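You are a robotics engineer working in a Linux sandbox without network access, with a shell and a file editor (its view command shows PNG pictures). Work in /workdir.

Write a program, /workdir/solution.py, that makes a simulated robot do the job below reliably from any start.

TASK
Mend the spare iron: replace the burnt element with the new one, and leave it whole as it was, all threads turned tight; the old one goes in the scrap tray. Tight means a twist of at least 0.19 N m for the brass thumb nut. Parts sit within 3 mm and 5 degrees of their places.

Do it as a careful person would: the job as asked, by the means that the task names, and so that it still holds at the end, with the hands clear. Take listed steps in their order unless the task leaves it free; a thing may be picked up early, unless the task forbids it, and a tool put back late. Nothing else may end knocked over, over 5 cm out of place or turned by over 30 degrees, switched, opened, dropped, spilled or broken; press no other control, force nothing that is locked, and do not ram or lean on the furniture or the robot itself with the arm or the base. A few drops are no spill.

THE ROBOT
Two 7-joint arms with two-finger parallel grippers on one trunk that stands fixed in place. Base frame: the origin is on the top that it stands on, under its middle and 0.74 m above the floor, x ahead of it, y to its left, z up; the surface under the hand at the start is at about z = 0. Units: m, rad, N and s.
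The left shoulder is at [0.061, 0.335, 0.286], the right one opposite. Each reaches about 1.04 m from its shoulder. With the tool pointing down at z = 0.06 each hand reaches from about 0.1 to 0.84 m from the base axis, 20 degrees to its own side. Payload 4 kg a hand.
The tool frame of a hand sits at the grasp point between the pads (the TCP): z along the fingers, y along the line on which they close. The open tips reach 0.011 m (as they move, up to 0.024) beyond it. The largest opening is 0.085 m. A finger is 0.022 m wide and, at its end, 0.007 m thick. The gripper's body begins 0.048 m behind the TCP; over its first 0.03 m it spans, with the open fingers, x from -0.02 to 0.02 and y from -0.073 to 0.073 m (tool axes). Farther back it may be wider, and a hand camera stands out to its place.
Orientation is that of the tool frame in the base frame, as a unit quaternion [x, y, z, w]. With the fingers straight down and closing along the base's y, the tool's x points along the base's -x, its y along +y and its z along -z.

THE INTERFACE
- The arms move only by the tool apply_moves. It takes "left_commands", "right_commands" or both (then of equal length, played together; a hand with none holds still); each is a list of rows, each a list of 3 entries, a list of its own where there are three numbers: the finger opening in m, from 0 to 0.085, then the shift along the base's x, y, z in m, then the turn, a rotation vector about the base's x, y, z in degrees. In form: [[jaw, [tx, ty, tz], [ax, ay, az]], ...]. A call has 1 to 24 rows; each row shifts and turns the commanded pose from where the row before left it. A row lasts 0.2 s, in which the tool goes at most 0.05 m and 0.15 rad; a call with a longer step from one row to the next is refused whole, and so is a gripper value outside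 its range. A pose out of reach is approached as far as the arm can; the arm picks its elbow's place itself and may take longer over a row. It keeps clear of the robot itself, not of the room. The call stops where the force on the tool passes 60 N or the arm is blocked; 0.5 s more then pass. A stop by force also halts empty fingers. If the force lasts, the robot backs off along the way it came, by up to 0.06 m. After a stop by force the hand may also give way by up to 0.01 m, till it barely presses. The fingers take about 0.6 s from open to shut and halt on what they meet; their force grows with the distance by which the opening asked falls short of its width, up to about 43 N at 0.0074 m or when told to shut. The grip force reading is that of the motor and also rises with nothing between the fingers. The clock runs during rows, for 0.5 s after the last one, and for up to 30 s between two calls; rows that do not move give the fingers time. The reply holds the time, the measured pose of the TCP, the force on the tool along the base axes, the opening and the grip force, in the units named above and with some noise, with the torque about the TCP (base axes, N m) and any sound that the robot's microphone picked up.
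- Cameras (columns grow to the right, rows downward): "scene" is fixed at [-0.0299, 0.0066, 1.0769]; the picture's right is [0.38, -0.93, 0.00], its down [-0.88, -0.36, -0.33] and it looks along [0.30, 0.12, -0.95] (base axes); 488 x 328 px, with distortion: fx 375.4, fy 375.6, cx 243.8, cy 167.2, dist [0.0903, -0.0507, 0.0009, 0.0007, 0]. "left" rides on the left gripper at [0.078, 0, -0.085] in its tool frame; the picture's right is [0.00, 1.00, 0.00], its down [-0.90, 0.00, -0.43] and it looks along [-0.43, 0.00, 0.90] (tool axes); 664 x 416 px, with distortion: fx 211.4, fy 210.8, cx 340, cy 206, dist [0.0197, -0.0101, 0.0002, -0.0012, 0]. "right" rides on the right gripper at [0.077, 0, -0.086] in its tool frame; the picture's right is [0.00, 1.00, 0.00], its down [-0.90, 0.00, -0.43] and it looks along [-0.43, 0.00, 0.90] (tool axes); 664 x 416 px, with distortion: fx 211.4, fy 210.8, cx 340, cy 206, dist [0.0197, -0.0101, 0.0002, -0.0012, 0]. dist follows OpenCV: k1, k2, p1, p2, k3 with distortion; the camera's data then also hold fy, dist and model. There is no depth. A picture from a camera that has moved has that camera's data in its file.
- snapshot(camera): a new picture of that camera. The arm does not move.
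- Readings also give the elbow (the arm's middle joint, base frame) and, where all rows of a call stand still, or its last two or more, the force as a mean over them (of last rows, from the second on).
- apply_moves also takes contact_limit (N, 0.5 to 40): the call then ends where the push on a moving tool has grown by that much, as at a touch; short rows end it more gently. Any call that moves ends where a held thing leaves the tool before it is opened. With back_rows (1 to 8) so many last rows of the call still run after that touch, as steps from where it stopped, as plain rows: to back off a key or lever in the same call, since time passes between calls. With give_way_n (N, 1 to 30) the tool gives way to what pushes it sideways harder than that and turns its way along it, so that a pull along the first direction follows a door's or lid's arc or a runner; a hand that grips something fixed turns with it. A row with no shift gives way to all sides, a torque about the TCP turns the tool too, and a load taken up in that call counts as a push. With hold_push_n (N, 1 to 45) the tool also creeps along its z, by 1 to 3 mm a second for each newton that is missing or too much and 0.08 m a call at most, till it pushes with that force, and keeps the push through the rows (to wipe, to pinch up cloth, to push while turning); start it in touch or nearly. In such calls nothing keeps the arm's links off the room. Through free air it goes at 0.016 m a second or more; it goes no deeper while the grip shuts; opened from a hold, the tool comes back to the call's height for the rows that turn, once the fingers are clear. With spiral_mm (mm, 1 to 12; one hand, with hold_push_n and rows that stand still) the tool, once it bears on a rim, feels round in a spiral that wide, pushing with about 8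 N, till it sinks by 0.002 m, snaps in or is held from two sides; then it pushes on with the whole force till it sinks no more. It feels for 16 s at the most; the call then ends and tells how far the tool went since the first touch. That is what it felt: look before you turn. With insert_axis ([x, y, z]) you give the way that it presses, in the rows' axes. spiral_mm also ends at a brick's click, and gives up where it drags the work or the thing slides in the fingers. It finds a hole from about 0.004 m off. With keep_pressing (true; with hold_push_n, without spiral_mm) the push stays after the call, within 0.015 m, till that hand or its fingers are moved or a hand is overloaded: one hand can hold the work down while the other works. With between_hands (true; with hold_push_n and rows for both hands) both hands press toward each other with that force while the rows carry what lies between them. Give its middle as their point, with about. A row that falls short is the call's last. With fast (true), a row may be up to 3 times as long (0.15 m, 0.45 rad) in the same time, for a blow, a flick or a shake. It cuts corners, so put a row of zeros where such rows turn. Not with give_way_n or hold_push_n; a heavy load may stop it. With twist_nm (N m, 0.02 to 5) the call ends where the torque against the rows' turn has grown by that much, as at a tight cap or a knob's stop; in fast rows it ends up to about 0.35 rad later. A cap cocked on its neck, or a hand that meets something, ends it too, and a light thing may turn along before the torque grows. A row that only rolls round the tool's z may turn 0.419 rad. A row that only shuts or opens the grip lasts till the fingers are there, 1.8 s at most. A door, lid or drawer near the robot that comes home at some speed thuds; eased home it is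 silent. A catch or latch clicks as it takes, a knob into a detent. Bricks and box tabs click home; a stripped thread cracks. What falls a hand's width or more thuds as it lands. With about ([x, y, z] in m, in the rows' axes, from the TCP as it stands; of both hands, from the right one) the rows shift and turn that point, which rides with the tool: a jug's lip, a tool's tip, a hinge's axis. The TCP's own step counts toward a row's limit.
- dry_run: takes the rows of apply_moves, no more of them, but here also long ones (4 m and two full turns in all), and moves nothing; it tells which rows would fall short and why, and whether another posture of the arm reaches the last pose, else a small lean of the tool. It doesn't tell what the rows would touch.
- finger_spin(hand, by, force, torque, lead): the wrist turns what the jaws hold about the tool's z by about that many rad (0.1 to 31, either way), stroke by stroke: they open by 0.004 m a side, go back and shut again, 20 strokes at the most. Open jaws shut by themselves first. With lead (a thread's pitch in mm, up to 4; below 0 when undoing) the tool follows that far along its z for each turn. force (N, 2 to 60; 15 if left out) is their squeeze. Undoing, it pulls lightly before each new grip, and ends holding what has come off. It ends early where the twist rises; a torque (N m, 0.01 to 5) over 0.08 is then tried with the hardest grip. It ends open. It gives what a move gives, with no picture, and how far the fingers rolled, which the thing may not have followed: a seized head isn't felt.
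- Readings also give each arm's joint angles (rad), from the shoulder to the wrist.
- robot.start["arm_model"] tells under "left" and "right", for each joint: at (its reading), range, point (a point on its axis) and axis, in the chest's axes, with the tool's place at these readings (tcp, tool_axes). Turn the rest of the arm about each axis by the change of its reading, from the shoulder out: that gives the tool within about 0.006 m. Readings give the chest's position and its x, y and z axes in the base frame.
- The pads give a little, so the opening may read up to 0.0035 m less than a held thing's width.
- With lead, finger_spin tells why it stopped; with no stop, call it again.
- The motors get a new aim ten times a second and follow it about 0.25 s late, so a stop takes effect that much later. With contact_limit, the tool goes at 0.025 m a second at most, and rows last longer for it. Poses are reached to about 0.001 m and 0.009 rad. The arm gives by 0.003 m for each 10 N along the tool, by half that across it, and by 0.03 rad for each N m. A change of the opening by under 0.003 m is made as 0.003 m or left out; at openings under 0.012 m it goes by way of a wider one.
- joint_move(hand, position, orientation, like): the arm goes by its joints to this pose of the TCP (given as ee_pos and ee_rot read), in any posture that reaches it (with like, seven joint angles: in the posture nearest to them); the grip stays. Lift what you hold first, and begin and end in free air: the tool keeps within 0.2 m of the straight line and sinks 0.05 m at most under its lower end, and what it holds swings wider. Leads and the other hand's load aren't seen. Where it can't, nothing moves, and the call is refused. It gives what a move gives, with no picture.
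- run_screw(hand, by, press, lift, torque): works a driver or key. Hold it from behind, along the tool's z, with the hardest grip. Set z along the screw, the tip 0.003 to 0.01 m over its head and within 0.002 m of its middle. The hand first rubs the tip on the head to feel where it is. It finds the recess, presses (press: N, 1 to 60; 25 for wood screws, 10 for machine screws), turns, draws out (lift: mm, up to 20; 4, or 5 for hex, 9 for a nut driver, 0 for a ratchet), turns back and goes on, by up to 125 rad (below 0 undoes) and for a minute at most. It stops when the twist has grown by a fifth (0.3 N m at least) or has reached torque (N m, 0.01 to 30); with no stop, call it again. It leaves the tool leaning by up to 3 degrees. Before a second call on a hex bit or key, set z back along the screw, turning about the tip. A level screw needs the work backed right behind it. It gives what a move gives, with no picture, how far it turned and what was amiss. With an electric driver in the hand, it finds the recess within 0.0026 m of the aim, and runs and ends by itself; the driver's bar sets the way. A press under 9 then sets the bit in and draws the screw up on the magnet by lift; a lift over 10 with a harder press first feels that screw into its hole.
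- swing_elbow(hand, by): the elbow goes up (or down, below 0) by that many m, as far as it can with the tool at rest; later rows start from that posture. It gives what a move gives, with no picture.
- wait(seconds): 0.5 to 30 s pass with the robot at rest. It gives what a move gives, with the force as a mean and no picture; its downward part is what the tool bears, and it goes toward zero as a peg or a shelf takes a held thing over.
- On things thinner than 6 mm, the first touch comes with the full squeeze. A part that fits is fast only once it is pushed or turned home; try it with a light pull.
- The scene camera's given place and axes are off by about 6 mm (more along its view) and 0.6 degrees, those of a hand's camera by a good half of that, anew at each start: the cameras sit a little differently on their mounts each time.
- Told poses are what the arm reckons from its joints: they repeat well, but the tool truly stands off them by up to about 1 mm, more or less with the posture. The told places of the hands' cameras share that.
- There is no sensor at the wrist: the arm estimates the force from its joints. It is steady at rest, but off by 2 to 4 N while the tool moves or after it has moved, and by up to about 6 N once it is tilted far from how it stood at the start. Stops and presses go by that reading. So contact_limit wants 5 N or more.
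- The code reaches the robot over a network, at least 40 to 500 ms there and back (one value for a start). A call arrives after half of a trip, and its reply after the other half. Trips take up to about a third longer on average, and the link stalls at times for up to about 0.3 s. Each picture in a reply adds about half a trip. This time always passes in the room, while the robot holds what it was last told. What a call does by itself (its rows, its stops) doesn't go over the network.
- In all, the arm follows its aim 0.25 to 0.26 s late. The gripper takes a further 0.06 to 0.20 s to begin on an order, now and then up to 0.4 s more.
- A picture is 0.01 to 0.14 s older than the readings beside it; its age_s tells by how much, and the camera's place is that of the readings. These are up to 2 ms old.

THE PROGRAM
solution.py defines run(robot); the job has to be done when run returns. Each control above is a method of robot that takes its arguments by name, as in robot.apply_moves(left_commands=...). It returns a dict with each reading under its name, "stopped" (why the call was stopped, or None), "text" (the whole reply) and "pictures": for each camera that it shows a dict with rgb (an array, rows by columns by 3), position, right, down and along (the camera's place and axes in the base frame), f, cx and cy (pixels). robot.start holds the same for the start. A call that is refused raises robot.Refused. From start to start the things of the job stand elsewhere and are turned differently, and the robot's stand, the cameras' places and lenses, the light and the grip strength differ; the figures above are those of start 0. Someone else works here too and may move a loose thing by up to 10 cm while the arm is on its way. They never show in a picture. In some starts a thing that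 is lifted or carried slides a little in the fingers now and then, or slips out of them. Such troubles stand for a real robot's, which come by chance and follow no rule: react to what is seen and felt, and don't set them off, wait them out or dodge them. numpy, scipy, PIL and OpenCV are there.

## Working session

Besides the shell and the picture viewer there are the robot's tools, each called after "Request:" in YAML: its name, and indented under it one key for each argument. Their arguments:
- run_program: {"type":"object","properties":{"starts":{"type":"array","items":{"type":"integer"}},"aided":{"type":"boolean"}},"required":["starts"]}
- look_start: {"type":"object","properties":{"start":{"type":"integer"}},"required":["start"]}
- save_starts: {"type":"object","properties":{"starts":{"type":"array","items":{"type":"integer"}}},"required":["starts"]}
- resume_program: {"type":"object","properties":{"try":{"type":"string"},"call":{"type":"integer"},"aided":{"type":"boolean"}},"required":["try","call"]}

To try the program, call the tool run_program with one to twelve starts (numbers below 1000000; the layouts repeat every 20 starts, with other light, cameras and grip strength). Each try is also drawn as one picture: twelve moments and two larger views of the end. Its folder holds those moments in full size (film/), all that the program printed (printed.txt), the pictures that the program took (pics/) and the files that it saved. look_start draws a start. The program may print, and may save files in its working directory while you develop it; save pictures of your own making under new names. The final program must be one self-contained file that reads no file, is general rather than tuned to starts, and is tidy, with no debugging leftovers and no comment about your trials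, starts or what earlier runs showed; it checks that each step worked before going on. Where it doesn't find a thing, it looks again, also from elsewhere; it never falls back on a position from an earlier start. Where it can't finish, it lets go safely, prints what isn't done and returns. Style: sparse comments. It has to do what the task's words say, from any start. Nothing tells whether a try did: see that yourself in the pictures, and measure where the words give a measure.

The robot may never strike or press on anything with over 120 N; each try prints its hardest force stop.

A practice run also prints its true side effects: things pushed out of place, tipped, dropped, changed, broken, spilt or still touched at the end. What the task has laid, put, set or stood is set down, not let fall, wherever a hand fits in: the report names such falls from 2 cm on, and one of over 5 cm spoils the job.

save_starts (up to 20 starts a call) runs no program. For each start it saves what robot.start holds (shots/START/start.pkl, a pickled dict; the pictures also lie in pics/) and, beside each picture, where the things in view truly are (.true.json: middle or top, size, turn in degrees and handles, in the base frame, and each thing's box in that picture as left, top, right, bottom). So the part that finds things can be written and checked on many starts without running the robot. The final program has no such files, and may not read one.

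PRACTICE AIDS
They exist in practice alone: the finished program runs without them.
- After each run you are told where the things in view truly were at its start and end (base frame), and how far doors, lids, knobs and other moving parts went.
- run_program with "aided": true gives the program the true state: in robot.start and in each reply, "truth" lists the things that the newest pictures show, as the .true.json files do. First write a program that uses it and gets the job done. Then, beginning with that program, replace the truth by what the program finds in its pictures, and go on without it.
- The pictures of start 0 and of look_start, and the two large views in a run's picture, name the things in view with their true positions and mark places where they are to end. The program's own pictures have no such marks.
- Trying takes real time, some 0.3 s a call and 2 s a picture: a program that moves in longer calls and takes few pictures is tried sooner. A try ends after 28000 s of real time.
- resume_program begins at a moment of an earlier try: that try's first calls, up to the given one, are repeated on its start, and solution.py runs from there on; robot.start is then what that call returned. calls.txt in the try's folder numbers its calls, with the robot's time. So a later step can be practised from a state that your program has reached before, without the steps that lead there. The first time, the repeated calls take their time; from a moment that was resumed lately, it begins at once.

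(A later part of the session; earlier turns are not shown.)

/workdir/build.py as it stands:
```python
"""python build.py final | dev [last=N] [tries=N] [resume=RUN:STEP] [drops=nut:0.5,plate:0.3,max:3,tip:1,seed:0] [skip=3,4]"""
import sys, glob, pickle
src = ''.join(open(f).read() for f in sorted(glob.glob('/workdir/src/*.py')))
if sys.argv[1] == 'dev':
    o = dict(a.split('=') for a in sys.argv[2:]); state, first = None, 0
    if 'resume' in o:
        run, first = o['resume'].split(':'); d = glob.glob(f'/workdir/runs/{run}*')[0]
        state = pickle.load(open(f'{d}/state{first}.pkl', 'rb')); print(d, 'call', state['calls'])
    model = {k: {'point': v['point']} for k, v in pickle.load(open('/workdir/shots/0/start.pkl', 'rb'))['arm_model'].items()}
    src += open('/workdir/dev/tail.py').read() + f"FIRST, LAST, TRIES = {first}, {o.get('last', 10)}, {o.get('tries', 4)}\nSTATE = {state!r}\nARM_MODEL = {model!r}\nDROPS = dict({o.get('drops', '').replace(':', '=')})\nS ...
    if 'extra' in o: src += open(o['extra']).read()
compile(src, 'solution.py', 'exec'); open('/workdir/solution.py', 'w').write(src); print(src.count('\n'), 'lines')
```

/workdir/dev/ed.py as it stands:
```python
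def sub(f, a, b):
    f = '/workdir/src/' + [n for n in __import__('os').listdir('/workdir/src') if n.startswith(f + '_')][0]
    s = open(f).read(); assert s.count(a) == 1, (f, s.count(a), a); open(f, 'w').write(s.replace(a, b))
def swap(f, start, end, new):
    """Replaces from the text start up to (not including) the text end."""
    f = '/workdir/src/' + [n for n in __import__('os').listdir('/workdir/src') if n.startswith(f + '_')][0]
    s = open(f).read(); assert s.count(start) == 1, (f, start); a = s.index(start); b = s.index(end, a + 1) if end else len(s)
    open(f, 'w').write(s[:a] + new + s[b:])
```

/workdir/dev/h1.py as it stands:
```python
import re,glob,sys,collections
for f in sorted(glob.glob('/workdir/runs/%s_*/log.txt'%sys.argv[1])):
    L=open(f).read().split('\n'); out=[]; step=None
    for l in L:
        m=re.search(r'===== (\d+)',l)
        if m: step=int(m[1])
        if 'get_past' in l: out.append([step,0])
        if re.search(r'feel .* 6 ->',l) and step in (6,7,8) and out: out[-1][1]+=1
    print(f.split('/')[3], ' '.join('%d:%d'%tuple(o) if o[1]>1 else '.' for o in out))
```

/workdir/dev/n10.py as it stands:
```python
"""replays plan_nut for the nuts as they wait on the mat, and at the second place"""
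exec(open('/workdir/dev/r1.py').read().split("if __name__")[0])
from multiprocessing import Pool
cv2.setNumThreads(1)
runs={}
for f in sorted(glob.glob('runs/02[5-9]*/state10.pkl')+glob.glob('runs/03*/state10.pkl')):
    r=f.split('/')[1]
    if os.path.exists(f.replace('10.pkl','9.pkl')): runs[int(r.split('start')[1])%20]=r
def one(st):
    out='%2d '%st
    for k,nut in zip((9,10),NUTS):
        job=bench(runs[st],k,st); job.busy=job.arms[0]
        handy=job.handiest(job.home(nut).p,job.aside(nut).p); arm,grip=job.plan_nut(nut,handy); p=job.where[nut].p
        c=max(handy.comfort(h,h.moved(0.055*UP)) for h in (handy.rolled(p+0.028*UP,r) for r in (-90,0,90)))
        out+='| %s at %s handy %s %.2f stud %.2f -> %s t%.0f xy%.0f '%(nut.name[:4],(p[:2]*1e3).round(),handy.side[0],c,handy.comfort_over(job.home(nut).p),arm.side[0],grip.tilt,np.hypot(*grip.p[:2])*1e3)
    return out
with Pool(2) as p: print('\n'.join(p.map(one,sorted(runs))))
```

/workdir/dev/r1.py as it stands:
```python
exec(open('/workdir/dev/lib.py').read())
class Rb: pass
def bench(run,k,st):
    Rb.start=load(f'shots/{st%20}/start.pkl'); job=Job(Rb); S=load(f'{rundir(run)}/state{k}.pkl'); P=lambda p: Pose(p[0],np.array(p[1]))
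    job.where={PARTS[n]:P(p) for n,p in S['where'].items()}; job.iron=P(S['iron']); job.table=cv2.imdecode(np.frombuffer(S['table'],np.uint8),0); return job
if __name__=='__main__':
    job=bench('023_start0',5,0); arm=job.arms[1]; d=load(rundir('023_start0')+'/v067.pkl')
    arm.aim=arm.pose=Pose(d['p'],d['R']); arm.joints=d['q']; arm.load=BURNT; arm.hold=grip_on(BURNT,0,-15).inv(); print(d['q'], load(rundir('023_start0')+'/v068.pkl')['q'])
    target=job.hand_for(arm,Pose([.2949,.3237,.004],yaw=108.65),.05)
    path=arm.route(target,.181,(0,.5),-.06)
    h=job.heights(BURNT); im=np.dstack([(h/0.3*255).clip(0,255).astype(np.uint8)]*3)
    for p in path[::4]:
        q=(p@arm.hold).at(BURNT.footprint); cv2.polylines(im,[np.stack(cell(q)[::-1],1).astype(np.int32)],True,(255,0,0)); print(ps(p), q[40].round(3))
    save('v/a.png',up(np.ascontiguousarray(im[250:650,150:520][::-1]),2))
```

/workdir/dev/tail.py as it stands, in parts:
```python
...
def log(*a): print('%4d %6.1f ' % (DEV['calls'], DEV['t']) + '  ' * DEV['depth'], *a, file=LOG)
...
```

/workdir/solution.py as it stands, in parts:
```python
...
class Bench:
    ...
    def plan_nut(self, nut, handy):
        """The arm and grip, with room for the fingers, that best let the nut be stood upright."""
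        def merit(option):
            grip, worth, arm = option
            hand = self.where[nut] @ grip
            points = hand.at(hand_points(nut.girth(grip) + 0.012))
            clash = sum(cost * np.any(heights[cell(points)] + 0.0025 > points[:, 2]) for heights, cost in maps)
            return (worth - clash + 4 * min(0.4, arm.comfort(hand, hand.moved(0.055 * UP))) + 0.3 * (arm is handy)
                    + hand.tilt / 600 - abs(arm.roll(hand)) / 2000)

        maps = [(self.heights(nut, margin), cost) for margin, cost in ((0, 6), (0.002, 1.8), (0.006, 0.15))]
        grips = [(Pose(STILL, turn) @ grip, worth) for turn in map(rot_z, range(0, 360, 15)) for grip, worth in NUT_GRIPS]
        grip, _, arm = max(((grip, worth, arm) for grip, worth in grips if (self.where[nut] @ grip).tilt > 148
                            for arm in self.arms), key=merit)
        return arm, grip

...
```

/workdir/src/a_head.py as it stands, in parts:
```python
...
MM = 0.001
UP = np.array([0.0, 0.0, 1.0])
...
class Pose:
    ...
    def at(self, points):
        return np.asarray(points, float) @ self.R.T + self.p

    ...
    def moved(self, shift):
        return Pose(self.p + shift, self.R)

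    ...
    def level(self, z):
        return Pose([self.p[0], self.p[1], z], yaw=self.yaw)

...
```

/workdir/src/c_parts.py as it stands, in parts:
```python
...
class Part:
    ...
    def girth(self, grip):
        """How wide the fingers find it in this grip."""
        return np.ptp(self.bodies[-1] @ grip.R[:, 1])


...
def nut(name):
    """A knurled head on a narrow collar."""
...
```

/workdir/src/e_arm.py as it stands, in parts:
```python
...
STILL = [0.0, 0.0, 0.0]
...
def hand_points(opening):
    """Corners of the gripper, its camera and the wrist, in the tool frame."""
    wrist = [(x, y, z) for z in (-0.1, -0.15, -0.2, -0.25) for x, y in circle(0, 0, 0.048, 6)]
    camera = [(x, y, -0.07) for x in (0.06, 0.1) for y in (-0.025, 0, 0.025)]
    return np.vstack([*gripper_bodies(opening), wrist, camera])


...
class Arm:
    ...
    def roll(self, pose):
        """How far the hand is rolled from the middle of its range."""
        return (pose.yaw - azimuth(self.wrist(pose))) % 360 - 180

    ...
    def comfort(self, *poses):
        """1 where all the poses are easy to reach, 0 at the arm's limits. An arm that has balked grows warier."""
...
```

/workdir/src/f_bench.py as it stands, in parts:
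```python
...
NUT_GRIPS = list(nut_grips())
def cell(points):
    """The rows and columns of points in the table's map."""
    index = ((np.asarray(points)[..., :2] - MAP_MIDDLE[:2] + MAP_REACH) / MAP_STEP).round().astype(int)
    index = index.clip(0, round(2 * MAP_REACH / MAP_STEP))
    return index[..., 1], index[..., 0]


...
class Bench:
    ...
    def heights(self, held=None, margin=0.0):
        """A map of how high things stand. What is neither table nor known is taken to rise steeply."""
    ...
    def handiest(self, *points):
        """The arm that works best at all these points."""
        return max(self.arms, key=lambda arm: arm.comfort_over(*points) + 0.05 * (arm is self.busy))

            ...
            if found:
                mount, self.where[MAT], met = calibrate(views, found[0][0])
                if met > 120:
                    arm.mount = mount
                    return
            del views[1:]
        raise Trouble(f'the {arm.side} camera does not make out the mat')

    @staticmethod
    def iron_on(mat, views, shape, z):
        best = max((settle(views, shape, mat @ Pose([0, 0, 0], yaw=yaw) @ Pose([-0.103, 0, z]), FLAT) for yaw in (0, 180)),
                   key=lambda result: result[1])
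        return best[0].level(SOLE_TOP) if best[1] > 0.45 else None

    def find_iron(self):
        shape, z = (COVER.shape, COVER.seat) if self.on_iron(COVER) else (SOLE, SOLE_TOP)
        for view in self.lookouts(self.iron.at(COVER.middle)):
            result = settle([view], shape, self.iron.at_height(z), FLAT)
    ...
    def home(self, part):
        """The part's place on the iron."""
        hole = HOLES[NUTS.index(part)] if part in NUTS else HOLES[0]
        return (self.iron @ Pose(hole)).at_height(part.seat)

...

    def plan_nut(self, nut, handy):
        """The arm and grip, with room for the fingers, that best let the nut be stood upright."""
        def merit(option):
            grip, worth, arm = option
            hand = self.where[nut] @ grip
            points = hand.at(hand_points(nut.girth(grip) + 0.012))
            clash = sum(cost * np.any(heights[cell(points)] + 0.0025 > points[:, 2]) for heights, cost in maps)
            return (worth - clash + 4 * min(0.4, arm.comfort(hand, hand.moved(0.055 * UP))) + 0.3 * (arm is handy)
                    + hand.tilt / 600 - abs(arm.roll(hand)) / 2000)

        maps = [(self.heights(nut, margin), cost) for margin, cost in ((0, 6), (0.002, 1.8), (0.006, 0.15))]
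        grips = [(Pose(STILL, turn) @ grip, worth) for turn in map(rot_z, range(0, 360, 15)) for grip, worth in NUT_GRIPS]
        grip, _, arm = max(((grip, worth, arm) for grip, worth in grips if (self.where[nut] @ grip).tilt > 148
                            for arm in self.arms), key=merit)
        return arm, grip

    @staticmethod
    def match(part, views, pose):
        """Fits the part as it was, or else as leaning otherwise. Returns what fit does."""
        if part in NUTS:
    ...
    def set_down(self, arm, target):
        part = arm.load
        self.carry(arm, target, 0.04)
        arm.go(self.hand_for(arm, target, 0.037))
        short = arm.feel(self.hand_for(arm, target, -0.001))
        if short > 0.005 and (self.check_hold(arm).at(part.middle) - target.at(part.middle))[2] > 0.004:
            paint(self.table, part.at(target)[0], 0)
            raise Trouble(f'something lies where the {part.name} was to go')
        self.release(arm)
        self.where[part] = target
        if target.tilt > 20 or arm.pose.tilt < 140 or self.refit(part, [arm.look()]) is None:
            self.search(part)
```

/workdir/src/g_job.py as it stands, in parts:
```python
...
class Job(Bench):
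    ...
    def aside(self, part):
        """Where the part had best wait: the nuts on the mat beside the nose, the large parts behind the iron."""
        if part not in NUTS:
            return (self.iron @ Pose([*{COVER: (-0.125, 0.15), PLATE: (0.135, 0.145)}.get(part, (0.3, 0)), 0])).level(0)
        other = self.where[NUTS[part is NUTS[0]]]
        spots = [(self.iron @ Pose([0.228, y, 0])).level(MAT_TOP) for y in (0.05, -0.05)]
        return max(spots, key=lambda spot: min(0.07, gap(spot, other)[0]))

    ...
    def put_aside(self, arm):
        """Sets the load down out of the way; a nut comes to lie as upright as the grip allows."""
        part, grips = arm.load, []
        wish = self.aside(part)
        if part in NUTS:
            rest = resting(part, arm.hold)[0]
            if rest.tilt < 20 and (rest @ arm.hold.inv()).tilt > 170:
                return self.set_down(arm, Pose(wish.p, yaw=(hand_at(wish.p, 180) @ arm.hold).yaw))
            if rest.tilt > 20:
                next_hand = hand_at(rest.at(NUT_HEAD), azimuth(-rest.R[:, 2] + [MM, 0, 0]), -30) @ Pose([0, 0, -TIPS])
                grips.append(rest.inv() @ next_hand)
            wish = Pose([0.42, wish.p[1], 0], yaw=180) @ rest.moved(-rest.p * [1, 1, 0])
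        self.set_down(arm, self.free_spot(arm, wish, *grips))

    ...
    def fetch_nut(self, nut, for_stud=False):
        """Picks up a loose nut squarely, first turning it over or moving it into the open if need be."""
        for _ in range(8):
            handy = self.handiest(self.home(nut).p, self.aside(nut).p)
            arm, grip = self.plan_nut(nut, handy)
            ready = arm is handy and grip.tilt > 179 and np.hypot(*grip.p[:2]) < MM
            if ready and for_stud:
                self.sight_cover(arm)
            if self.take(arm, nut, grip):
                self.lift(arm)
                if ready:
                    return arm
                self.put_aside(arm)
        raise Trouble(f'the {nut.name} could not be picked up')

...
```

```bash
cd /workdir && python - <<'E'
import sys; sys.path.insert(0,'dev')
from ed import *
swap('f',"    def plan_nut(self, nut, handy):","    @staticmethod\n    def match",'''    def plan_nut(self, nut, handy):
        """The arm and grip that best let the nut be stood upright, and whether the handy arm then holds it squarely."""
        def square(arm, grip):
            return arm is handy and grip.tilt > 179 and np.hypot(*grip.p[:2]) < MM

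        def merit(arm, grip, worth):
            hand = self.where[nut] @ grip
            points = hand.at(hand_points(nut.girth(grip) + 0.012))
            clash = sum(cost * np.any(heights[cell(points)] + 0.0025 > points[:, 2]) for heights, cost in maps)
            ease = 4 * min(0.4, arm.comfort(hand, hand.moved(0.055 * UP))) + hand.tilt / 600 - abs(arm.roll(hand)) / 2000
            return worth - clash + ease + 0.3 * (arm is handy) + square(arm, grip)

        maps = [(self.heights(nut, margin), cost) for margin, cost in ((0, 6), (0.002, 2.2), (0.006, 0.15))]
        grips = [(Pose(STILL, turn) @ grip, worth) for turn in map(rot_z, range(0, 360, 15)) for grip, worth in NUT_GRIPS]
        options = ((arm, grip, worth) for grip, worth in grips if (self.where[nut] @ grip).tilt > 148 for arm in self.arms)
        arm, grip, _ = max(options, key=lambda option: merit(*option))
        return arm, grip, square(arm, grip)

''')
sub('g','''            handy = self.handiest(self.home(nut).p, self.aside(nut).p)
            arm, grip = self.plan_nut(nut, handy)
            ready = arm is handy and grip.tilt > 179 and np.hypot(*grip.p[:2]) < MM
''','''            arm, grip, ready = self.plan_nut(nut, self.handiest(self.home(nut).p, self.aside(nut).p))
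''')
sub('g',"wish = Pose([0.42, wish.p[1], 0], yaw=180)","wish = Pose([0.42, wish.p[1] / 2, 0], yaw=180)")
sub('f','''        self.where[part] = target
        if target.tilt > 20 or''','''        self.where[part] = target.level(self.heights(part)[cell(target.at(part.middle))])
        if target.tilt > 20 or''')
s=open('dev/n10.py').read().replace("arm,grip=job","arm,grip,_=job"); open('dev/n10.py','w').write(s)
E
python dev/n10.py | grep -v "t180 xy0 |.*t180 xy0"; python dev/h1.py "031" | tail -20; grep -h " route " runs/031*/log.txt | awk '{k=$6; c=$NF; n++; if(k>0)d++; if(c>0.01)b++} END{print n,d,b}'; grep " route " runs/031*/log.txt | awk '$NF>0.01' | sed 's/  */ /g' | head -20
```

```text
031_start40 . . . . 8:4 .
031_start41 . 6:6 . . . .
031_start42 . . 7:2 . 8:3 .
031_start43 . . . . . .
031_start44 . . . . 8:3 .
031_start45 
031_start46 . . . . . .
031_start47 . 6:3 . . 8:2 .
031_start48 . 6:2 . . . .
031_start49 . . . . 8:2 .
031_start50 . . . . . .
031_start51 . . . 7:2 . .
175 101 36
runs/031_start41/log.txt: 209 422.0 route left 0.180 214 of 300 rows 27 cost 0.516
runs/031_start41/log.txt: 212 429.5 route left 0.180 226 of 300 rows 28 cost 0.591
runs/031_start41/log.txt: 372 645.2 route left 0.180 295 of 300 rows 40 cost 0.278
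runs/031_start42/log.txt: 206 399.7 route left 0.180 157 of 300 rows 16 cost 0.595
runs/031_start42/log.txt: 450 809.0 route left 0.180 45 of 300 rows 9 cost 1.125
runs/031_start42/log.txt: 459 821.6 route left 0.178 514 of 900 rows 11 cost 0.998
runs/031_start45/log.txt: 155 359.5 route right 0.180 148 of 300 rows 19 cost 0.361
runs/031_start45/log.txt: 157 365.8 route right 0.180 83 of 300 rows 31 cost 0.292
runs/031_start45/log.txt: 301 721.0 route right 0.180 22 of 300 rows 31 cost 0.613
runs/031_start45/log.txt: 376 919.6 route left 0.180 140 of 300 rows 38 cost 0.452
runs/031_start45/log.txt: 379 929.0 route left 0.180 165 of 300 rows 21 cost 0.448
runs/031_start45/log.txt: 534 1310.2 route right 0.180 25 of 300 rows 31 cost 0.618
runs/031_start45/log.txt: 559 1372.3 route right 0.180 0 of 300 rows 30 cost 0.658
runs/031_start45/log.txt: 562 1382.4 route right 0.180 24 of 300 rows 18 cost 1.098
runs/031_start45/log.txt: 564 1387.5 route right 0.180 195 of 300 rows 26 cost 2.738
runs/031_start45/log.txt: 567 1394.8 route right 0.180 199 of 300 rows 44 cost 2.574
runs/031_start45/log.txt: 574 1415.4 route right 0.180 43 of 300 rows 18 cost 0.812
runs/031_start45/log.txt: 576 1420.7 route right 0.180 0 of 300 rows 30 cost 0.704
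runs/031_start45/log.txt: 599 1482.6 route left 0.180 295 of 300 rows 39 cost 0.709
runs/031_start45/log.txt: 602 1492.9 route left 0.180 158 of 300 rows 21 cost 0.728
```

```bash
cd /workdir && python - <<'E'
import sys; sys.path.insert(0,'dev')
from ed import *
sub('f',"(0.002, 2.2)","(0.002, 1.8)")
sub('f',"0.3 * (arm is handy) + square(arm, grip)","0.3 * (arm is handy) + (clash < 1 and square(arm, grip))")
E
python dev/n10.py | grep -vc "t180 xy0 |.*t180 xy0"; python build.py dev tries=7 && python -m pyflakes solution.py | head
```

```text
0
1889 lines
python3.13: No module named pyflakes
```

Request:
run_program:
  starts: [52,53,54,55,56,57,58,59,60,61,62,63]
  aided: true

```text
start 52: the program ran to its end; ended at 922 s after 544 calls; force stops 0; side effects: none; picture: runs/032_start52/film.png
truly, at the start (base frame, m): new element middle [0.308, -0.253, 0.012], turned -152.0 degrees; iron cover middle [0.28, 0.072, 0.072], turned -90.0 degrees; brass thumb nut middle [0.28, 0.173, 0.064], turned -90.0 degrees; brass thumb nut middle [0.28, -0.008, 0.064], turned -90.0 degrees; scrap tray top [0.28, 0.395, 0.004], turned -70.0 degrees; soleplate middle [0.28, 0.072, 0.038], turned -90.0 degrees; rubber service mat middle [0.28, 0.07, 0.005], turned -90.0 degrees; iron leaflet middle [0.617, 0.065, 0.133], turned -94.0 degrees; scrap tray middle [0.28, 0.395, 0.014], turned -70.0 degrees
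truly, at the end (base frame, m): iron cover middle [0.28, 0.073, 0.072], turned -90.0 degrees; brass thumb nut middle [0.28, 0.174, 0.064], turned 111.0 degrees; brass thumb nut middle [0.281, -0.007, 0.064], turned 114.0 degrees; burnt element middle [0.279, 0.395, 0.016], turned 110.0 degrees; scrap tray top [0.28, 0.395, 0.004], turned -70.0 degrees; rubber service mat middle [0.28, 0.07, 0.005], turned -90.0 degrees; soleplate middle [0.281, 0.072, 0.038], turned -90.0 degrees; iron leaflet middle [0.617, 0.065, 0.133], turned -94.0 degrees; scrap tray middle [0.28, 0.395, 0.014], turned -70.0 degrees
step 10 ok t 919.7 calls 542
The iron is mended.

start 53: the program ran to its end; ended at 1024 s after 523 calls; force stops 0; side effects: none; picture: runs/032_start53/film.png
truly, at the start (base frame, m): new element middle [0.309, -0.385, 0.012], turned -94.0 degrees; iron cover middle [0.28, -0.028, 0.072], turned -90.0 degrees; brass thumb nut middle [0.28, 0.073, 0.064], turned -90.0 degrees; brass thumb nut middle [0.28, -0.108, 0.064], turned -90.0 degrees; scrap tray top [0.309, 0.318, 0.004], turned -102.0 degrees; iron leaflet middle [0.626, 0.02, 0.133], turned -91.0 degrees; scrap tray middle [0.309, 0.318, 0.014], turned -102.0 degrees; soleplate middle [0.28, -0.028, 0.038], turned -90.0 degrees; rubber service mat middle [0.28, -0.03, 0.005], turned -90.0 degrees
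truly, at the end (base frame, m): iron cover middle [0.279, -0.024, 0.072], turned -90.0 degrees; brass thumb nut middle [0.28, 0.077, 0.064], turned -139.0 degrees; brass thumb nut middle [0.279, -0.104, 0.064], turned -138.0 degrees; burnt element middle [0.309, 0.32, 0.016], turned 78.0 degrees; rubber service mat middle [0.28, -0.028, 0.005], turned -90.0 degrees; soleplate middle [0.28, -0.024, 0.038], turned -90.0 degrees; striped t-shirt middle [0.218, -0.761, 0.032], its own corners (two of the hem, then the upper outer ends) [[0.139, -0.765, 0.001], [0.211, -0.757, 0.001], [0.268, -0.859, 0.001], [0.164, -0.684, 0.001]], the middle of its top edge [0.302, -0.783, 0.005], 20% lying open; iron leaflet middle [0.626, 0.02, 0.133], turned -91.0 degrees
step 10 ok t 1020.7 calls 521
The iron is mended.

start 54: the program ran to its end; ended at 945 s after 573 calls; force stops 0; side effects: none; picture: runs/032_start54/film.png
truly, at the start (base frame, m): new element middle [0.309, -0.29, 0.012], turned -19.0 degrees; iron cover middle [0.28, 0.022, 0.072], turned -90.0 degrees; brass thumb nut middle [0.28, 0.123, 0.064], turned -90.0 degrees; brass thumb nut middle [0.28, -0.058, 0.064], turned -90.0 degrees; scrap tray top [0.269, 0.343, 0.004], turned -101.0 degrees; iron leaflet middle [0.618, -0.003, 0.133], turned -89.0 degrees; rubber service mat middle [0.28, 0.02, 0.005], turned -90.0 degrees; soleplate middle [0.28, 0.022, 0.038], turned -90.0 degrees; scrap tray middle [0.269, 0.343, 0.014], turned -101.0 degrees
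truly, at the end (base frame, m): iron cover middle [0.277, 0.023, 0.072], turned -90.0 degrees; brass thumb nut middle [0.277, 0.125, 0.064], turned -163.0 degrees; brass thumb nut middle [0.277, -0.056, 0.064], turned -131.0 degrees; burnt element middle [0.27, 0.344, 0.016], turned 79.0 degrees; scrap tray top [0.269, 0.343, 0.004], turned -101.0 degrees; rubber service mat middle [0.279, 0.021, 0.005], turned -90.0 degrees; soleplate middle [0.277, 0.023, 0.038], turned -90.0 degrees; striped t-shirt middle [0.218, -0.711, 0.032], its own corners (two of the hem, then the upper outer ends) [[0.139, -0.715, 0.001], [0.211, -0.707, 0.001], [0.268, -0.809, 0.001], [0.164, -0.634, 0.001]], the middle of its top edge [0.302, -0.733, 0.005], 20% lying open; iron leaflet middle [0.618, -0.003, 0.133], turned -89.0 degrees; scrap tray middle [0.269, 0.343, 0.014], turned -101.0 degrees
Trying to fit the new element: the new element does not go down.
step 10 ok t 942.5 calls 571
The iron is mended.

start 55: the program ran to its end; ended at 891 s after 538 calls; force stops 0; side effects: none; picture: runs/032_start55/film.png
truly, at the start (base frame, m): new element middle [0.3, -0.294, 0.012], turned -26.0 degrees; iron cover middle [0.28, -0.028, 0.072], turned -90.0 degrees; brass thumb nut middle [0.28, 0.073, 0.064], turned -90.0 degrees; brass thumb nut middle [0.28, -0.108, 0.064], turned -90.0 degrees; scrap tray top [0.318, 0.307, 0.004], turned -105.0 degrees; scrap tray middle [0.318, 0.307, 0.014], turned -105.0 degrees; iron leaflet middle [0.62, -0.03, 0.133], turned -90.0 degrees; rubber service mat middle [0.28, -0.03, 0.005], turned -90.0 degrees; soleplate middle [0.28, -0.028, 0.038], turned -90.0 degrees
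truly, at the end (base frame, m): iron cover middle [0.281, -0.025, 0.072], turned -90.0 degrees; brass thumb nut middle [0.282, 0.077, 0.064], turned -137.0 degrees; brass thumb nut middle [0.281, -0.104, 0.064], turned -136.0 degrees; burnt element middle [0.318, 0.306, 0.016], turned -105.0 degrees; scrap tray top [0.318, 0.307, 0.004], turned -105.0 degrees; rubber service mat middle [0.28, -0.028, 0.005], turned -90.0 degrees; soleplate middle [0.281, -0.025, 0.038], turned -90.0 degrees; striped t-shirt middle [0.218, -0.761, 0.032], its own corners (two of the hem, then the upper outer ends) [[0.139, -0.765, 0.001], [0.211, -0.757, 0.001], [0.268, -0.859, 0.001], [0.164, -0.684, 0.001]], the middle of its top edge [0.302, -0.783, 0.005], 20% lying open; iron leaflet middle [0.62, -0.03, 0.133], turned -90.0 degrees; scrap tray middle [0.318, 0.307, 0.014], turned -105.0 degrees
step 10 ok t 889.1 calls 536
The iron is mended.

start 56: the program ran to its end; ended at 860 s after 513 calls; force stops 0; side effects: none; picture: runs/032_start56/film.png
truly, at the start (base frame, m): new element middle [0.273, -0.253, 0.012], turned 41.0 degrees; iron cover middle [0.28, 0.022, 0.072], turned -90.0 degrees; brass thumb nut middle [0.28, 0.123, 0.064], turned -90.0 degrees; brass thumb nut middle [0.28, -0.058, 0.064], turned -90.0 degrees; scrap tray top [0.315, 0.377, 0.004], turned -105.0 degrees; scrap tray middle [0.315, 0.377, 0.014], turned -105.0 degrees; iron leaflet middle [0.628, 0.04, 0.133], turned -91.0 degrees; rubber service mat middle [0.28, 0.02, 0.005], turned -90.0 degrees; soleplate middle [0.28, 0.022, 0.038], turned -90.0 degrees
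truly, at the end (base frame, m): iron cover middle [0.276, 0.026, 0.072], turned -90.0 degrees; brass thumb nut middle [0.276, -0.054, 0.064], turned -135.0 degrees; burnt element middle [0.315, 0.376, 0.016], turned -105.0 degrees; scrap tray top [0.315, 0.377, 0.004], turned -105.0 degrees; rubber service mat middle [0.279, 0.022, 0.005], turned -90.0 degrees; soleplate middle [0.276, 0.025, 0.038], turned -90.0 degrees; striped t-shirt middle [0.218, -0.711, 0.032], its own corners (two of the hem, then the upper outer ends) [[0.139, -0.715, 0.001], [0.211, -0.707, 0.001], [0.268, -0.809, 0.001], [0.164, -0.634, 0.001]], the middle of its top edge [0.302, -0.733, 0.005], 20% lying open; iron leaflet middle [0.628, 0.04, 0.133], turned -91.0 degrees
step 10 ok t 857.1 calls 511
The iron is mended.

start 57: the program ran to its end; ended at 968 s after 530 calls; force stops 0; side effects: none; picture: runs/032_start57/film.png
truly, at the start (base frame, m): new element middle [0.269, -0.318, 0.012], turned 150.0 degrees; iron cover middle [0.28, -0.028, 0.072], turned -90.0 degrees; brass thumb nut middle [0.28, 0.073, 0.064], turned -90.0 degrees; brass thumb nut middle [0.28, -0.108, 0.064], turned -90.0 degrees; scrap tray top [0.3, 0.282, 0.004], turned -83.0 degrees; scrap tray middle [0.3, 0.282, 0.014], turned -83.0 degrees; iron leaflet middle [0.633, -0.059, 0.133], turned -90.0 degrees; soleplate middle [0.28, -0.028, 0.038], turned -90.0 degrees; rubber service mat middle [0.28, -0.03, 0.005], turned -90.0 degrees
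truly, at the end (base frame, m): iron cover middle [0.278, -0.029, 0.072], turned -90.0 degrees; brass thumb nut middle [0.278, 0.072, 0.064], turned -142.0 degrees; brass thumb nut middle [0.279, -0.109, 0.064], turned -143.0 degrees; burnt element middle [0.301, 0.283, 0.016], turned 97.0 degrees; scrap tray top [0.3, 0.282, 0.004], turned -83.0 degrees; rubber service mat middle [0.28, -0.03, 0.005], turned -90.0 degrees; soleplate middle [0.279, -0.029, 0.038], turned -90.0 degrees; striped t-shirt middle [0.218, -0.761, 0.032], its own corners (two of the hem, then the upper outer ends) [[0.139, -0.765, 0.001], [0.211, -0.757, 0.001], [0.267, -0.859, 0.001], [0.163, -0.684, 0.001]], the middle of its top edge [0.302, -0.783, 0.005], 20% lying open; iron leaflet middle [0.633, -0.059, 0.133], turned -90.0 degrees; scrap tray middle [0.3, 0.282, 0.014], turned -83.0 degrees
step 10 ok t 965.5 calls 528
The iron is mended.

start 58: the program ran to its end; ended at 950 s after 509 calls; force stops 0; side effects: none; picture: runs/032_start58/film.png
truly, at the start (base frame, m): new element middle [0.268, -0.281, 0.012], turned -153.0 degrees; iron cover middle [0.28, 0.072, 0.072], turned -90.0 degrees; brass thumb nut middle [0.28, 0.173, 0.064], turned -90.0 degrees; brass thumb nut middle [0.28, -0.008, 0.064], turned -90.0 degrees; scrap tray top [0.264, 0.429, 0.004], turned -80.0 degrees; iron leaflet middle [0.62, 0.077, 0.133], turned -93.0 degrees; scrap tray middle [0.264, 0.429, 0.014], turned -80.0 degrees; soleplate middle [0.28, 0.072, 0.038], turned -90.0 degrees; rubber service mat middle [0.28, 0.07, 0.005], turned -90.0 degrees
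truly, at the end (base frame, m): iron cover middle [0.28, 0.073, 0.072], turned -90.0 degrees; brass thumb nut middle [0.281, 0.174, 0.064], turned 112.0 degrees; brass thumb nut middle [0.28, -0.007, 0.064], turned 116.0 degrees; burnt element middle [0.264, 0.43, 0.016], turned -80.0 degrees; scrap tray top [0.264, 0.429, 0.004], turned -80.0 degrees; rubber service mat middle [0.28, 0.071, 0.005], turned -90.0 degrees; soleplate middle [0.28, 0.073, 0.038], turned -90.0 degrees; scrap tray middle [0.264, 0.429, 0.014], turned -80.0 degrees; iron leaflet middle [0.62, 0.077, 0.133], turned -93.0 degrees
step 10 ok t 947.8 calls 507
The iron is mended.

start 59: the program ran to its end; ended at 921 s after 501 calls; force stops 0; side effects: none; picture: runs/032_start59/film.png
truly, at the start (base frame, m): new element middle [0.322, -0.356, 0.012], turned 17.0 degrees; iron cover middle [0.28, -0.028, 0.072], turned -90.0 degrees; brass thumb nut middle [0.28, 0.073, 0.064], turned -90.0 degrees; brass thumb nut middle [0.28, -0.108, 0.064], turned -90.0 degrees; scrap tray top [0.263, 0.325, 0.004], turned -99.0 degrees; iron leaflet middle [0.616, -0.014, 0.133], turned -86.0 degrees; rubber service mat middle [0.28, -0.03, 0.005], turned -90.0 degrees; soleplate middle [0.28, -0.028, 0.038], turned -90.0 degrees; scrap tray middle [0.263, 0.325, 0.014], turned -99.0 degrees
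truly, at the end (base frame, m): new element middle [0.281, -0.026, 0.033], turned -90.0 degrees; pressure plate middle [0.28, -0.025, 0.036], turned -90.0 degrees; iron cover middle [0.28, -0.028, 0.072], turned -89.0 degrees; brass thumb nut middle [0.28, 0.073, 0.064], turned -118.0 degrees; brass thumb nut middle [0.281, -0.108, 0.064], turned -135.0 degrees; burnt element middle [0.264, 0.326, 0.016], turned 81.0 degrees; scrap tray top [0.263, 0.325, 0.004], turned -99.0 degrees; rubber service mat middle [0.28, -0.03, 0.005], turned -90.0 degrees; soleplate middle [0.28, -0.028, 0.038], turned -90.0 degrees; iron leaflet middle [0.616, -0.014, 0.133], turned -86.0 degrees; scrap tray middle [0.263, 0.325, 0.014], turned -99.0 degrees
step 10 ok t 918.4 calls 499
The iron is mended.

start 60: the program ran to its end; ended at 885 s after 527 calls; force stops 0; side effects: none; picture: runs/032_start60/film.png
truly, at the start (base frame, m): new element middle [0.344, -0.241, 0.012], turned -8.0 degrees; iron cover middle [0.28, 0.072, 0.072], turned -90.0 degrees; brass thumb nut middle [0.28, 0.173, 0.064], turned -90.0 degrees; brass thumb nut middle [0.28, -0.008, 0.064], turned -90.0 degrees; scrap tray top [0.261, 0.417, 0.004], turned -71.0 degrees; soleplate middle [0.28, 0.072, 0.038], turned -90.0 degrees; rubber service mat middle [0.28, 0.07, 0.005], turned -90.0 degrees; scrap tray middle [0.261, 0.417, 0.014], turned -71.0 degrees; iron leaflet middle [0.615, 0.121, 0.133], turned -92.0 degrees
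truly, at the end (base frame, m): iron cover middle [0.28, 0.07, 0.072], turned -91.0 degrees; brass thumb nut middle [0.281, 0.171, 0.064], turned 111.0 degrees; brass thumb nut middle [0.28, -0.01, 0.064], turned 115.0 degrees; burnt element middle [0.26, 0.418, 0.016], turned 109.0 degrees; scrap tray top [0.261, 0.417, 0.004], turned -71.0 degrees; rubber service mat middle [0.28, 0.069, 0.005], turned -90.0 degrees; soleplate middle [0.281, 0.07, 0.038], turned -90.0 degrees; scrap tray middle [0.261, 0.417, 0.014], turned -71.0 degrees; iron leaflet middle [0.615, 0.121, 0.133], turned -92.0 degrees
step 10 ok t 882.5 calls 525
The iron is mended.

start 61: the program ran to its end; ended at 941 s after 529 calls; force stops 0; side effects: none; picture: runs/032_start61/film.png
truly, at the start (base frame, m): new element middle [0.312, -0.454, 0.012], turned -21.0 degrees; iron cover middle [0.28, -0.128, 0.072], turned -90.0 degrees; brass thumb nut middle [0.28, -0.027, 0.064], turned -90.0 degrees; brass thumb nut middle [0.28, -0.208, 0.064], turned -90.0 degrees; scrap tray top [0.295, 0.229, 0.004], turned -107.0 degrees; iron leaflet middle [0.63, -0.148, 0.133], turned -91.0 degrees; soleplate middle [0.28, -0.128, 0.038], turned -90.0 degrees
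truly, at the end (base frame, m): iron cover middle [0.281, -0.127, 0.072], turned -90.0 degrees; brass thumb nut middle [0.281, -0.207, 0.064], turned -144.0 degrees; burnt element middle [0.295, 0.229, 0.016], turned 72.0 degrees; rubber service mat middle [0.281, -0.13, 0.005], turned -90.0 degrees; soleplate middle [0.281, -0.128, 0.038], turned -90.0 degrees; striped t-shirt middle [0.218, -0.861, 0.032], its own corners (two of the hem, then the upper outer ends) [[0.139, -0.865, 0.001], [0.211, -0.857, 0.001], [0.268, -0.959, 0.001], [0.164, -0.784, 0.001]], the middle of its top edge [0.302, -0.883, 0.005], 20% lying open; iron leaflet middle [0.63, -0.148, 0.133], turned -91.0 degrees
step 10 ok t 939.2 calls 527
The iron is mended.

start 62: the program ran to its end; ended at 1007 s after 503 calls; force stops 0; side effects: none; picture: runs/032_start62/film.png
truly, at the start (base frame, m): new element middle [0.224, -0.479, 0.012], turned -149.0 degrees; iron cover middle [0.23, -0.128, 0.072], turned -90.0 degrees; brass thumb nut middle [0.23, -0.027, 0.064], turned -90.0 degrees; brass thumb nut middle [0.23, -0.208, 0.064], turned -90.0 degrees; scrap tray top [0.266, 0.213, 0.004], turned -104.0 degrees; iron leaflet middle [0.574, -0.162, 0.133], turned -90.0 degrees; soleplate middle [0.23, -0.128, 0.038], turned -90.0 degrees; rubber service mat middle [0.23, -0.13, 0.005], turned -90.0 degrees
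truly, at the end (base frame, m): iron cover middle [0.232, -0.126, 0.072], turned -90.0 degrees; brass thumb nut middle [0.232, -0.025, 0.064], turned -140.0 degrees; brass thumb nut middle [0.231, -0.206, 0.064], turned -149.0 degrees; burnt element middle [0.267, 0.213, 0.016], turned -104.0 degrees; rubber service mat middle [0.231, -0.129, 0.005], turned -90.0 degrees; soleplate middle [0.231, -0.126, 0.038], turned -90.0 degrees; striped t-shirt middle [0.168, -0.861, 0.032], its own corners (two of the hem, then the upper outer ends) [[0.089, -0.865, 0.001], [0.161, -0.857, 0.001], [0.217, -0.959, 0.001], [0.113, -0.784, 0.001]], the middle of its top edge [0.252, -0.883, 0.005], 20% lying open; iron leaflet middle [0.574, -0.162, 0.133], turned -90.0 degrees
step 10 ok t 1004.4 calls 501
The iron is mended.

start 63: the program ran to its end; ended at 817 s after 498 calls; force stops 0; side effects: none; picture: runs/032_start63/film.png
truly, at the start (base frame, m): new element middle [0.276, -0.294, 0.012], turned -106.0 degrees; iron cover middle [0.28, 0.072, 0.072], turned -90.0 degrees; brass thumb nut middle [0.28, 0.173, 0.064], turned -90.0 degrees; brass thumb nut middle [0.28, -0.008, 0.064], turned -90.0 degrees; scrap tray top [0.286, 0.432, 0.004], turned -73.0 degrees; iron leaflet middle [0.618, 0.107, 0.133], turned -91.0 degrees; scrap tray middle [0.286, 0.432, 0.014], turned -73.0 degrees; soleplate middle [0.28, 0.072, 0.038], turned -90.0 degrees; rubber service mat middle [0.28, 0.07, 0.005], turned -90.0 degrees
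truly, at the end (base frame, m): iron cover middle [0.282, 0.072, 0.072], turned -90.0 degrees; brass thumb nut middle [0.283, 0.173, 0.064], turned 111.0 degrees; brass thumb nut middle [0.282, -0.008, 0.064], turned 114.0 degrees; burnt element middle [0.286, 0.431, 0.016], turned -73.0 degrees; scrap tray top [0.286, 0.432, 0.004], turned -73.0 degrees; rubber service mat middle [0.281, 0.07, 0.005], turned -90.0 degrees; soleplate middle [0.282, 0.071, 0.038], turned -90.0 degrees; scrap tray middle [0.286, 0.432, 0.014], turned -73.0 degrees; iron leaflet middle [0.618, 0.107, 0.133], turned -91.0 degrees
step 10 ok t 815.2 calls 496
The iron is mended.
```

```bash
cd /workdir && python dev/s1.py 032; python dev/h1.py 032; n=$(grep -n "TROUBLE" runs/032_start54/log.txt | head -1 | cut -d: -f1); sed -n "$((n-42)),$((n+12))p" runs/032_start54/log.txt | sed 's/  */ /g' | cut -c1-170
```

```text
032_start52 z0 9.1 cov d -0.7 0.8 -0.07 0.83 0.50 | 68.3/67.2 SP(-2.1 -1.0 -4.4) 64.1/62.7
032_start52 z0 9.4 cov d 0. -0.8 0.11 0.80 0.49 | 64.2/62.8
032_start53 z0 9.4 cov d 0.3 0.2 -0.07 0.81 0.51 | 64.0/65.0
032_start53 z0 9.3 cov d -2.3 0.3 -0.17 0.80 0.50 | 63.5/62.8
032_start54 z0 9.1 cov d -0. 0.3 -0.03 0.80 0.53 | 62.9/62.1
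032_start54 z0 9.1 cov d -0.6 -1.2 0.08 0.78 0.51 | 62.9/62.3
032_start55 z0 9.2 cov d 0. -0.1 -0.03 0.90 0.54 | 63.6/62.4
032_start55 z0 9.3 cov d -1.5 1.1 -0.23 0.82 0.49 | 63.7/62.9
032_start56 z0 9.2 cov d -0.3 0.5 -0.03 0.79 0.50 | 63.2/65.5
032_start56 z0 9.1 cov d -0.3 -1.9 0.41 0.85 0.53 | 63.0/62.5
032_start57 z0 9.3 cov d 0.2 -0.1 -0.06 0.89 0.53 | 63.9/62.2
032_start57 z0 9.3 cov d 0.4 -1.1 0.18 0.73 0.51 | 68.1/66.6 SP(1.7 1.6 -4.5) 64.0/62.2
032_start58 z0 9.2 cov d 0.1 1.3 -0.14 0.91 0.56 | 63.6/62.8
032_start58 z0 9.4 cov d -0.4 0.5 -0.19 0.86 0.50 | 63.7/62.7
032_start59 z0 9.2 cov d -0. -0.3 0.11 0.83 0.51 | 63.2/62.9
032_start59 z0 9.2 cov d 0.5 -1.2 0.21 0.89 0.55 | 63.5/62.8
032_start60 z0 9.3 cov d 0.9 -0.9 -0.32 0.88 0.55 | 63.9/62.3
032_start60 z0 9.5 cov d 0.6 1.6 -0.46 0.81 0.50 | 63.9/62.8
032_start61 z0 9.5 cov d -0.3 0.5 -0.11 0.76 0.51 | 63.9/62.8
032_start61 z0 9.4 cov d -0.5 -1. 0.14 0.79 0.52 | 63.8/62.9
032_start62 z0 9.0 cov d 0.1 0.8 -0.11 0.77 0.51 | 62.5/63.0
032_start62 z0 9.1 cov d 0.2 0.7 -0.31 0.76 0.54 | 63.3/62.2
032_start63 z0 9.3 cov d 2.1 0.7 -0.21 0.84 0.55 | 64.5/63.7
032_start63 z0 9.3 cov d -0.2 1.6 -0.49 0.81 0.48 | 64.0/62.3
032_start52 . 6:2 . 7:2 8:2 .
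032_start53 . 6:3 . . . .
032_start54 . 6:3 . . . . . .
032_start55 . 6:2 . . . .
032_start56 . . . . . .
032_start57 . . . . . .
032_start58 . . . . . .
032_start59 . . . . . .
032_start60 . 6:4 . . . .
032_start61 . . . . 8:2 .
032_start62 . . . . . .
032_start63 . . . 7:2 . .
 238 428.3 look 56 left (249.0 -270.1 28.1 y-18.76 t179.84) w 0.0465 F [ 0.1 -0.1 -1.1]
 238 428.3 settle [v56] new element (213.8 -258.2 0.3 y-18.92 t0.05) d [ 0.3 -0.2 0.4] [0. 0.05 0.03] met 0.92 vis 0.54
 239 429.6 lift left
 240 431.1 feel left (248.7 -270.0 43.7 y-18.91 t179.97) 20 -> 0.0000
 242 432.4 look 57 left (248.8 -269.7 69.3 y-19.34 t180.00) w 0.0240 F [ 0. -1.7 -2. ]
 242 432.4 sight_iron left
 242 432.4 route left 0.116 0 of 1 rows 43 cost 0.000
 245 444.5 !! swing_elbow {'hand': 'left', 'by': 0.03687948264268992} 
 246 445.3 go (279.5 85.2 113.6 y-90.45 t179.07) err (-0.2 -0.1 0.1 a0.4) F [-0. -0. -3.]
 247 446.3 go (214.5 85.5 113.6 y-90.45 t179.07) err (-0.7 0.4 0.2 a0.3) F [ 1. -2. -3.]
 248 446.3 look 58 left (213.8 85.9 113.8 y-90.33 t178.85) w 0.0240 F [ 0.6 -2.3 -3.1]
 249 448.1 go (344.5 85.0 113.6 y-90.45 t179.07) err (0.6 0.2 -0.0 a0.2) F [ 0. -1. -0.]
 250 448.1 look 59 left (345.1 85.2 113.6 y-90.32 t178.94) w 0.0240 F [ 0.1 -1.2 -0.5]
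 251 449.2 go (279.5 85.2 113.6 y-90.45 t179.07) err (-1.2 0.4 0.1 a0.2) F [ 0. 0. -2.]
 251 449.2 settle [v58 v59] sole (277.5 122.5 20.0 y-89.87 t0.01) d [-0.1 -2. -0.2] [-0. -0.01 0.34] met 1.00 vis 0.28
 251 449.2 get_past left (277.5 122.5 67.0 y-89.87 t0.00) 0.0012
 252 449.2 look 60 left (278.3 85.6 113.7 y-90.32 t178.94) w 0.0240 F [ 0.4 0.1 -1.5]
 253 450.6 go (278.5 87.2 101.2 y-89.86 t176.93) err (0.2 0.1 -0.7 a0.3) F [ 0. -1. -3.]
 254 450.6 look 61 left (278.7 87.3 100.5 y-89.85 t176.90) w 0.0240 F [ 0. -1. -2.7]
 255 451.6 go (279.1 87.4 97.8 y-89.69 t176.75) err (-0.3 -0.3 0.1 a0.4) F [ 0. -1. -4.]
 256 452.8 feel left (279.1 87.4 87.8 y-89.69 t176.75) 6 -> 0.0000
 257 452.8 look 62 left (278.6 87.3 87.8 y-89.85 t176.90) w 0.0240 F [ 0.3 -1.6 -1.5]
 257 452.8 get_past left (277.5 122.5 53.0 y-89.87 t0.00) 0.0007
 258 452.8 look 63 left (278.6 87.3 87.8 y-89.85 t176.90) w 0.0240 F [ 0.3 -1.6 -1.5]
 259 453.9 go (278.1 87.1 87.2 y-89.57 t176.55) err (0.3 0.2 0.1 a0.3) F [ 0. -1. -3.]
 260 453.9 look 64 left (278.4 87.3 87.3 y-89.52 t176.51) w 0.0240 F [ 0.1 -0.8 -2.9]
 261 455.0 go (278.9 87.4 84.0 y-89.69 t176.56) err (-0.1 -0.5 1.3 a0.7) F [ 1. -2. -1.]
 262 456.2 feel left (278.9 87.4 74.0 y-89.69 t176.56) 6 -> 0.0000
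 263 456.2 look 65 left (278.7 87.2 75.8 y-89.59 t175.54) w 0.0240 F [-0.2 -1.7 0.3]
 264 457.6 go (278.7 87.2 88.1 y-89.62 t177.43) err (0.4 0.1 -0.9 a0.2) F [-1. -1. -3.]
 265 457.6 look 66 left (279.1 87.3 87.2 y-89.67 t177.56) w 0.0240 F [-0.8 -0.9 -2.6]
 266 458.5 go (278.8 87.3 85.4 y-89.61 t177.26) err (0.2 -0.1 -1.0 a0.5) F [ 0. -2. -3.]
 267 459.7 feel left (278.8 87.3 75.4 y-89.61 t177.26) 6 -> 0.0000
 268 459.7 look 67 left (278.8 86.6 77.2 y-89.67 t176.52) w 0.0240 F [0.5 0.5 1. ]
 269 461.1 go (278.6 87.2 88.3 y-89.37 t177.17) err (0.1 0.2 -0.6 a0.4) F [ 1. -1. -2.]
 270 461.1 look 68 left (278.7 87.4 87.7 y-89.51 t177.56) w 0.0240 F [ 1. -1.2 -1.7]
 271 462.1 go (279.0 87.5 85.6 y-89.29 t177.36) err (-0.6 0.3 -1.0 a0.4) F [-1. -1. -1.]
 272 463.3 feel left (279.0 87.5 75.6 y-89.29 t177.36) 6 -> 0.0000
 273 463.3 look 69 left (279.1 86.7 76.8 y-89.51 t176.76) w 0.0240 F [-0.6 -0.8 3.4]
 274 465.4 !! apply_moves {'contact_limit': 12} stopped in row 7 (left hand): the force on the tool changed by as much as was asked; the commanded pose now lies on the ro
 276 467.5 !! apply_moves {'contact_limit': 12} stopped in row 4 (left hand): the force on the tool changed by as much as was asked; the commanded pose now lies on the ro
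 276 467.5 feel left (279.1 86.9 48.7 y-89.23 t177.58) 12 -> 0.0143
 276 467.5 TROUBLE the new element does not go down
 276 467.5 free_hands 
 277 469.4 put_aside left
 277 469.4 free_spot left (278.2 -177.5 0.0 y-89.87 t0.00) -> (278.2 -177.5 0.0 y-89.87 t0.00)
 277 469.4 set_down left (278.2 -177.5 0.0 y-89.87 t0.00)
 277 469.4 route left 0.115 0 of 1 rows 9 cost 0.000
 279 473.0 go (279.7 -213.1 69.5 y-89.45 t177.58) err (-0.1 0.6 -0.5 a0.2) F [-1. -1. -0.]
 280 473.0 look 70 left (279.6 -212.5 69.0 y-89.35 t177.73) w 0.0240 F [-0.8 -1.3 -0.4]
 281 473.9 go (279.7 -213.0 67.4 y-89.53 t178.09) err (0.3 -0.1 -0.2 a0.3) F [-0. -1. -2.]
 282 476.6 feel left (279.7 -213.0 29.4 y-89.53 t178.09) -> 0.0000
 282 476.6 release left
 285 478.9 look 71 left (279.6 -211.3 79.4 y-89.35 t178.30) w 0.0381 F [ 1.1 -0.7 -2.1]
 285 478.9 settle [v71] new element (277.9 -178.0 -0.3 y-89.65 t0.03) d [ 0.5 -0.3 -0.3] [ 0.01 -0.03 0.22] met 0.93 vis 0.70
```

```bash
cd /workdir && cat > dev/end.py <<'E'
"""end state of aided dev runs: offsets of the parts from the soleplate, twist at the stop"""
import re,glob,sys,numpy as np
for f in sorted(glob.glob(f'/workdir/runs/{sys.argv[1]}*/log.txt')):
    L=open(f).read(); T={}; nuts=[]
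    for m in re.finditer(r'   T (.*?) \[(.*?)\] (\S+) (\S+)',L[L.rfind('===== 10'):]):
        T[m[1]]=(np.array(m[2].split(','),float)*1e3,float(m[3]),float(m[4]))
    s=T.get('soleplate'); out=f.split('/')[-2]
    if s:
        for n in ('new element','pressure plate','iron cover'):
            if n in T: out+=' | %s %s %.0f t%.0f'%(n[:5],(T[n][0]-s[0]).round(),T[n][1]-s[1],T[n][2])
    out+=' | spin '+' '.join(re.findall(r'fingers rolled: (\S+)',L))+' T '+' '.join(re.findall(r'spin -90 .*T \[\S+ \S+ (\S+)\]',L))+' | moved %d'%len(re.findall(r'  search ',L))
    print(out)
E
python dev/end.py 032; grep -h finger_spin runs/032_start52/log.txt | cut -c1-420
```

```text
032_start52 | new e [ 0.  3. -5.] 0 t0 | iron  [-1.  1. 34.] 0 t0 | spin 0.995 0.995 0.0 0.017 T 0.04 0.08 0.24 0.27 | moved 1
032_start53 | new e [ 0.  2. -5.] 0 t0 | press [ 1.  2. -2.] 0 t0 | iron  [-1.  0. 34.] 0 t0 | spin 0.017 0.279 T 0.29 0.45 | moved 0
032_start54 | new e [ 0.  2. -5.] 0 t0 | press [ 1.  3. -2.] 0 t0 | iron  [ 0.  0. 34.] 0 t0 | spin 0.0 0.995 0.995 0.017 T 0.12 -0.14 -0.12 0.01 | moved 0
032_start55 | new e [ 0.  2. -5.] 0 t0 | iron  [ 0.  0. 34.] 0 t0 | spin 0.0 0.035 T 0.17 0.01 | moved 1
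032_start56 | new e [ 0.  3. -5.] 0 t0 | iron  [ 0.  1. 34.] 0 t0 | spin 0.995 0.017 0.017 T 0.03 0.35 0.54 | moved 0
032_start57 | new e [ 0.  3. -5.] 0 t0 | press [-1.  2. -2.] 1 t0 | iron  [-1.  0. 34.] 0 t0 | spin 0.017 0.0 T -0.17 0.35 | moved 1
032_start58 | new e [ 0.  2. -5.] 0 t0 | iron  [ 0.  0. 34.] 0 t0 | spin 0.017 0.995 0.017 T 0.38 0.26 0.28 | moved 0
032_start59 | new e [ 1.  2. -5.] 0 t0 | press [ 0.  3. -2.] 0 t0 | iron  [ 0.  0. 34.] 1 t0 | spin 0.017 0.017 T 0.26 0.27 | moved 0
032_start60 | new e [ 0.  2. -5.] 0 t0 | iron  [-1.  0. 34.] -1 t0 | spin 0.035 0.0 T 0.29 0.19 | moved 0
032_start61 | new e [ 0.  3. -5.] 0 t0 | iron  [ 0.  1. 34.] 0 t0 | spin 0.017 0.035 T 0.35 0.42 | moved 0
032_start62 | new e [ 1.  2. -5.] 0 t0 | iron  [ 1.  0. 34.] 0 t0 | spin 0.0 0.017 T 0.1 0.34 | moved 0
032_start63 | new e [ 0.  2. -5.] 0 t0 | iron  [ 0.  1. 34.] 0 t0 | spin 0.035 0.017 T 0.34 0.04 | moved 0
 434  701.9  !! finger_spin {'hand': 'right', 'by': 1.0, 'torque': 0.22, 'lead': 1} fingers rolled: 0.995 | strokes: 1
 441  715.8  !! finger_spin {'hand': 'right', 'by': 1.0, 'torque': 0.22, 'lead': 1} fingers rolled: 0.995 | strokes: 1
 459  758.5  !! finger_spin {'hand': 'right', 'by': 1.0, 'torque': 0.22, 'lead': 1} fingers rolled: 0.0 | strokes: 2 | stopped: the twist at the wrist rose to the torque asked for
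 540  917.6  !! finger_spin {'hand': 'right', 'by': 1.0, 'torque': 0.22, 'lead': 1} fingers rolled: 0.017 | strokes: 2 | stopped: the twist at the wrist rose to the torque asked for
```

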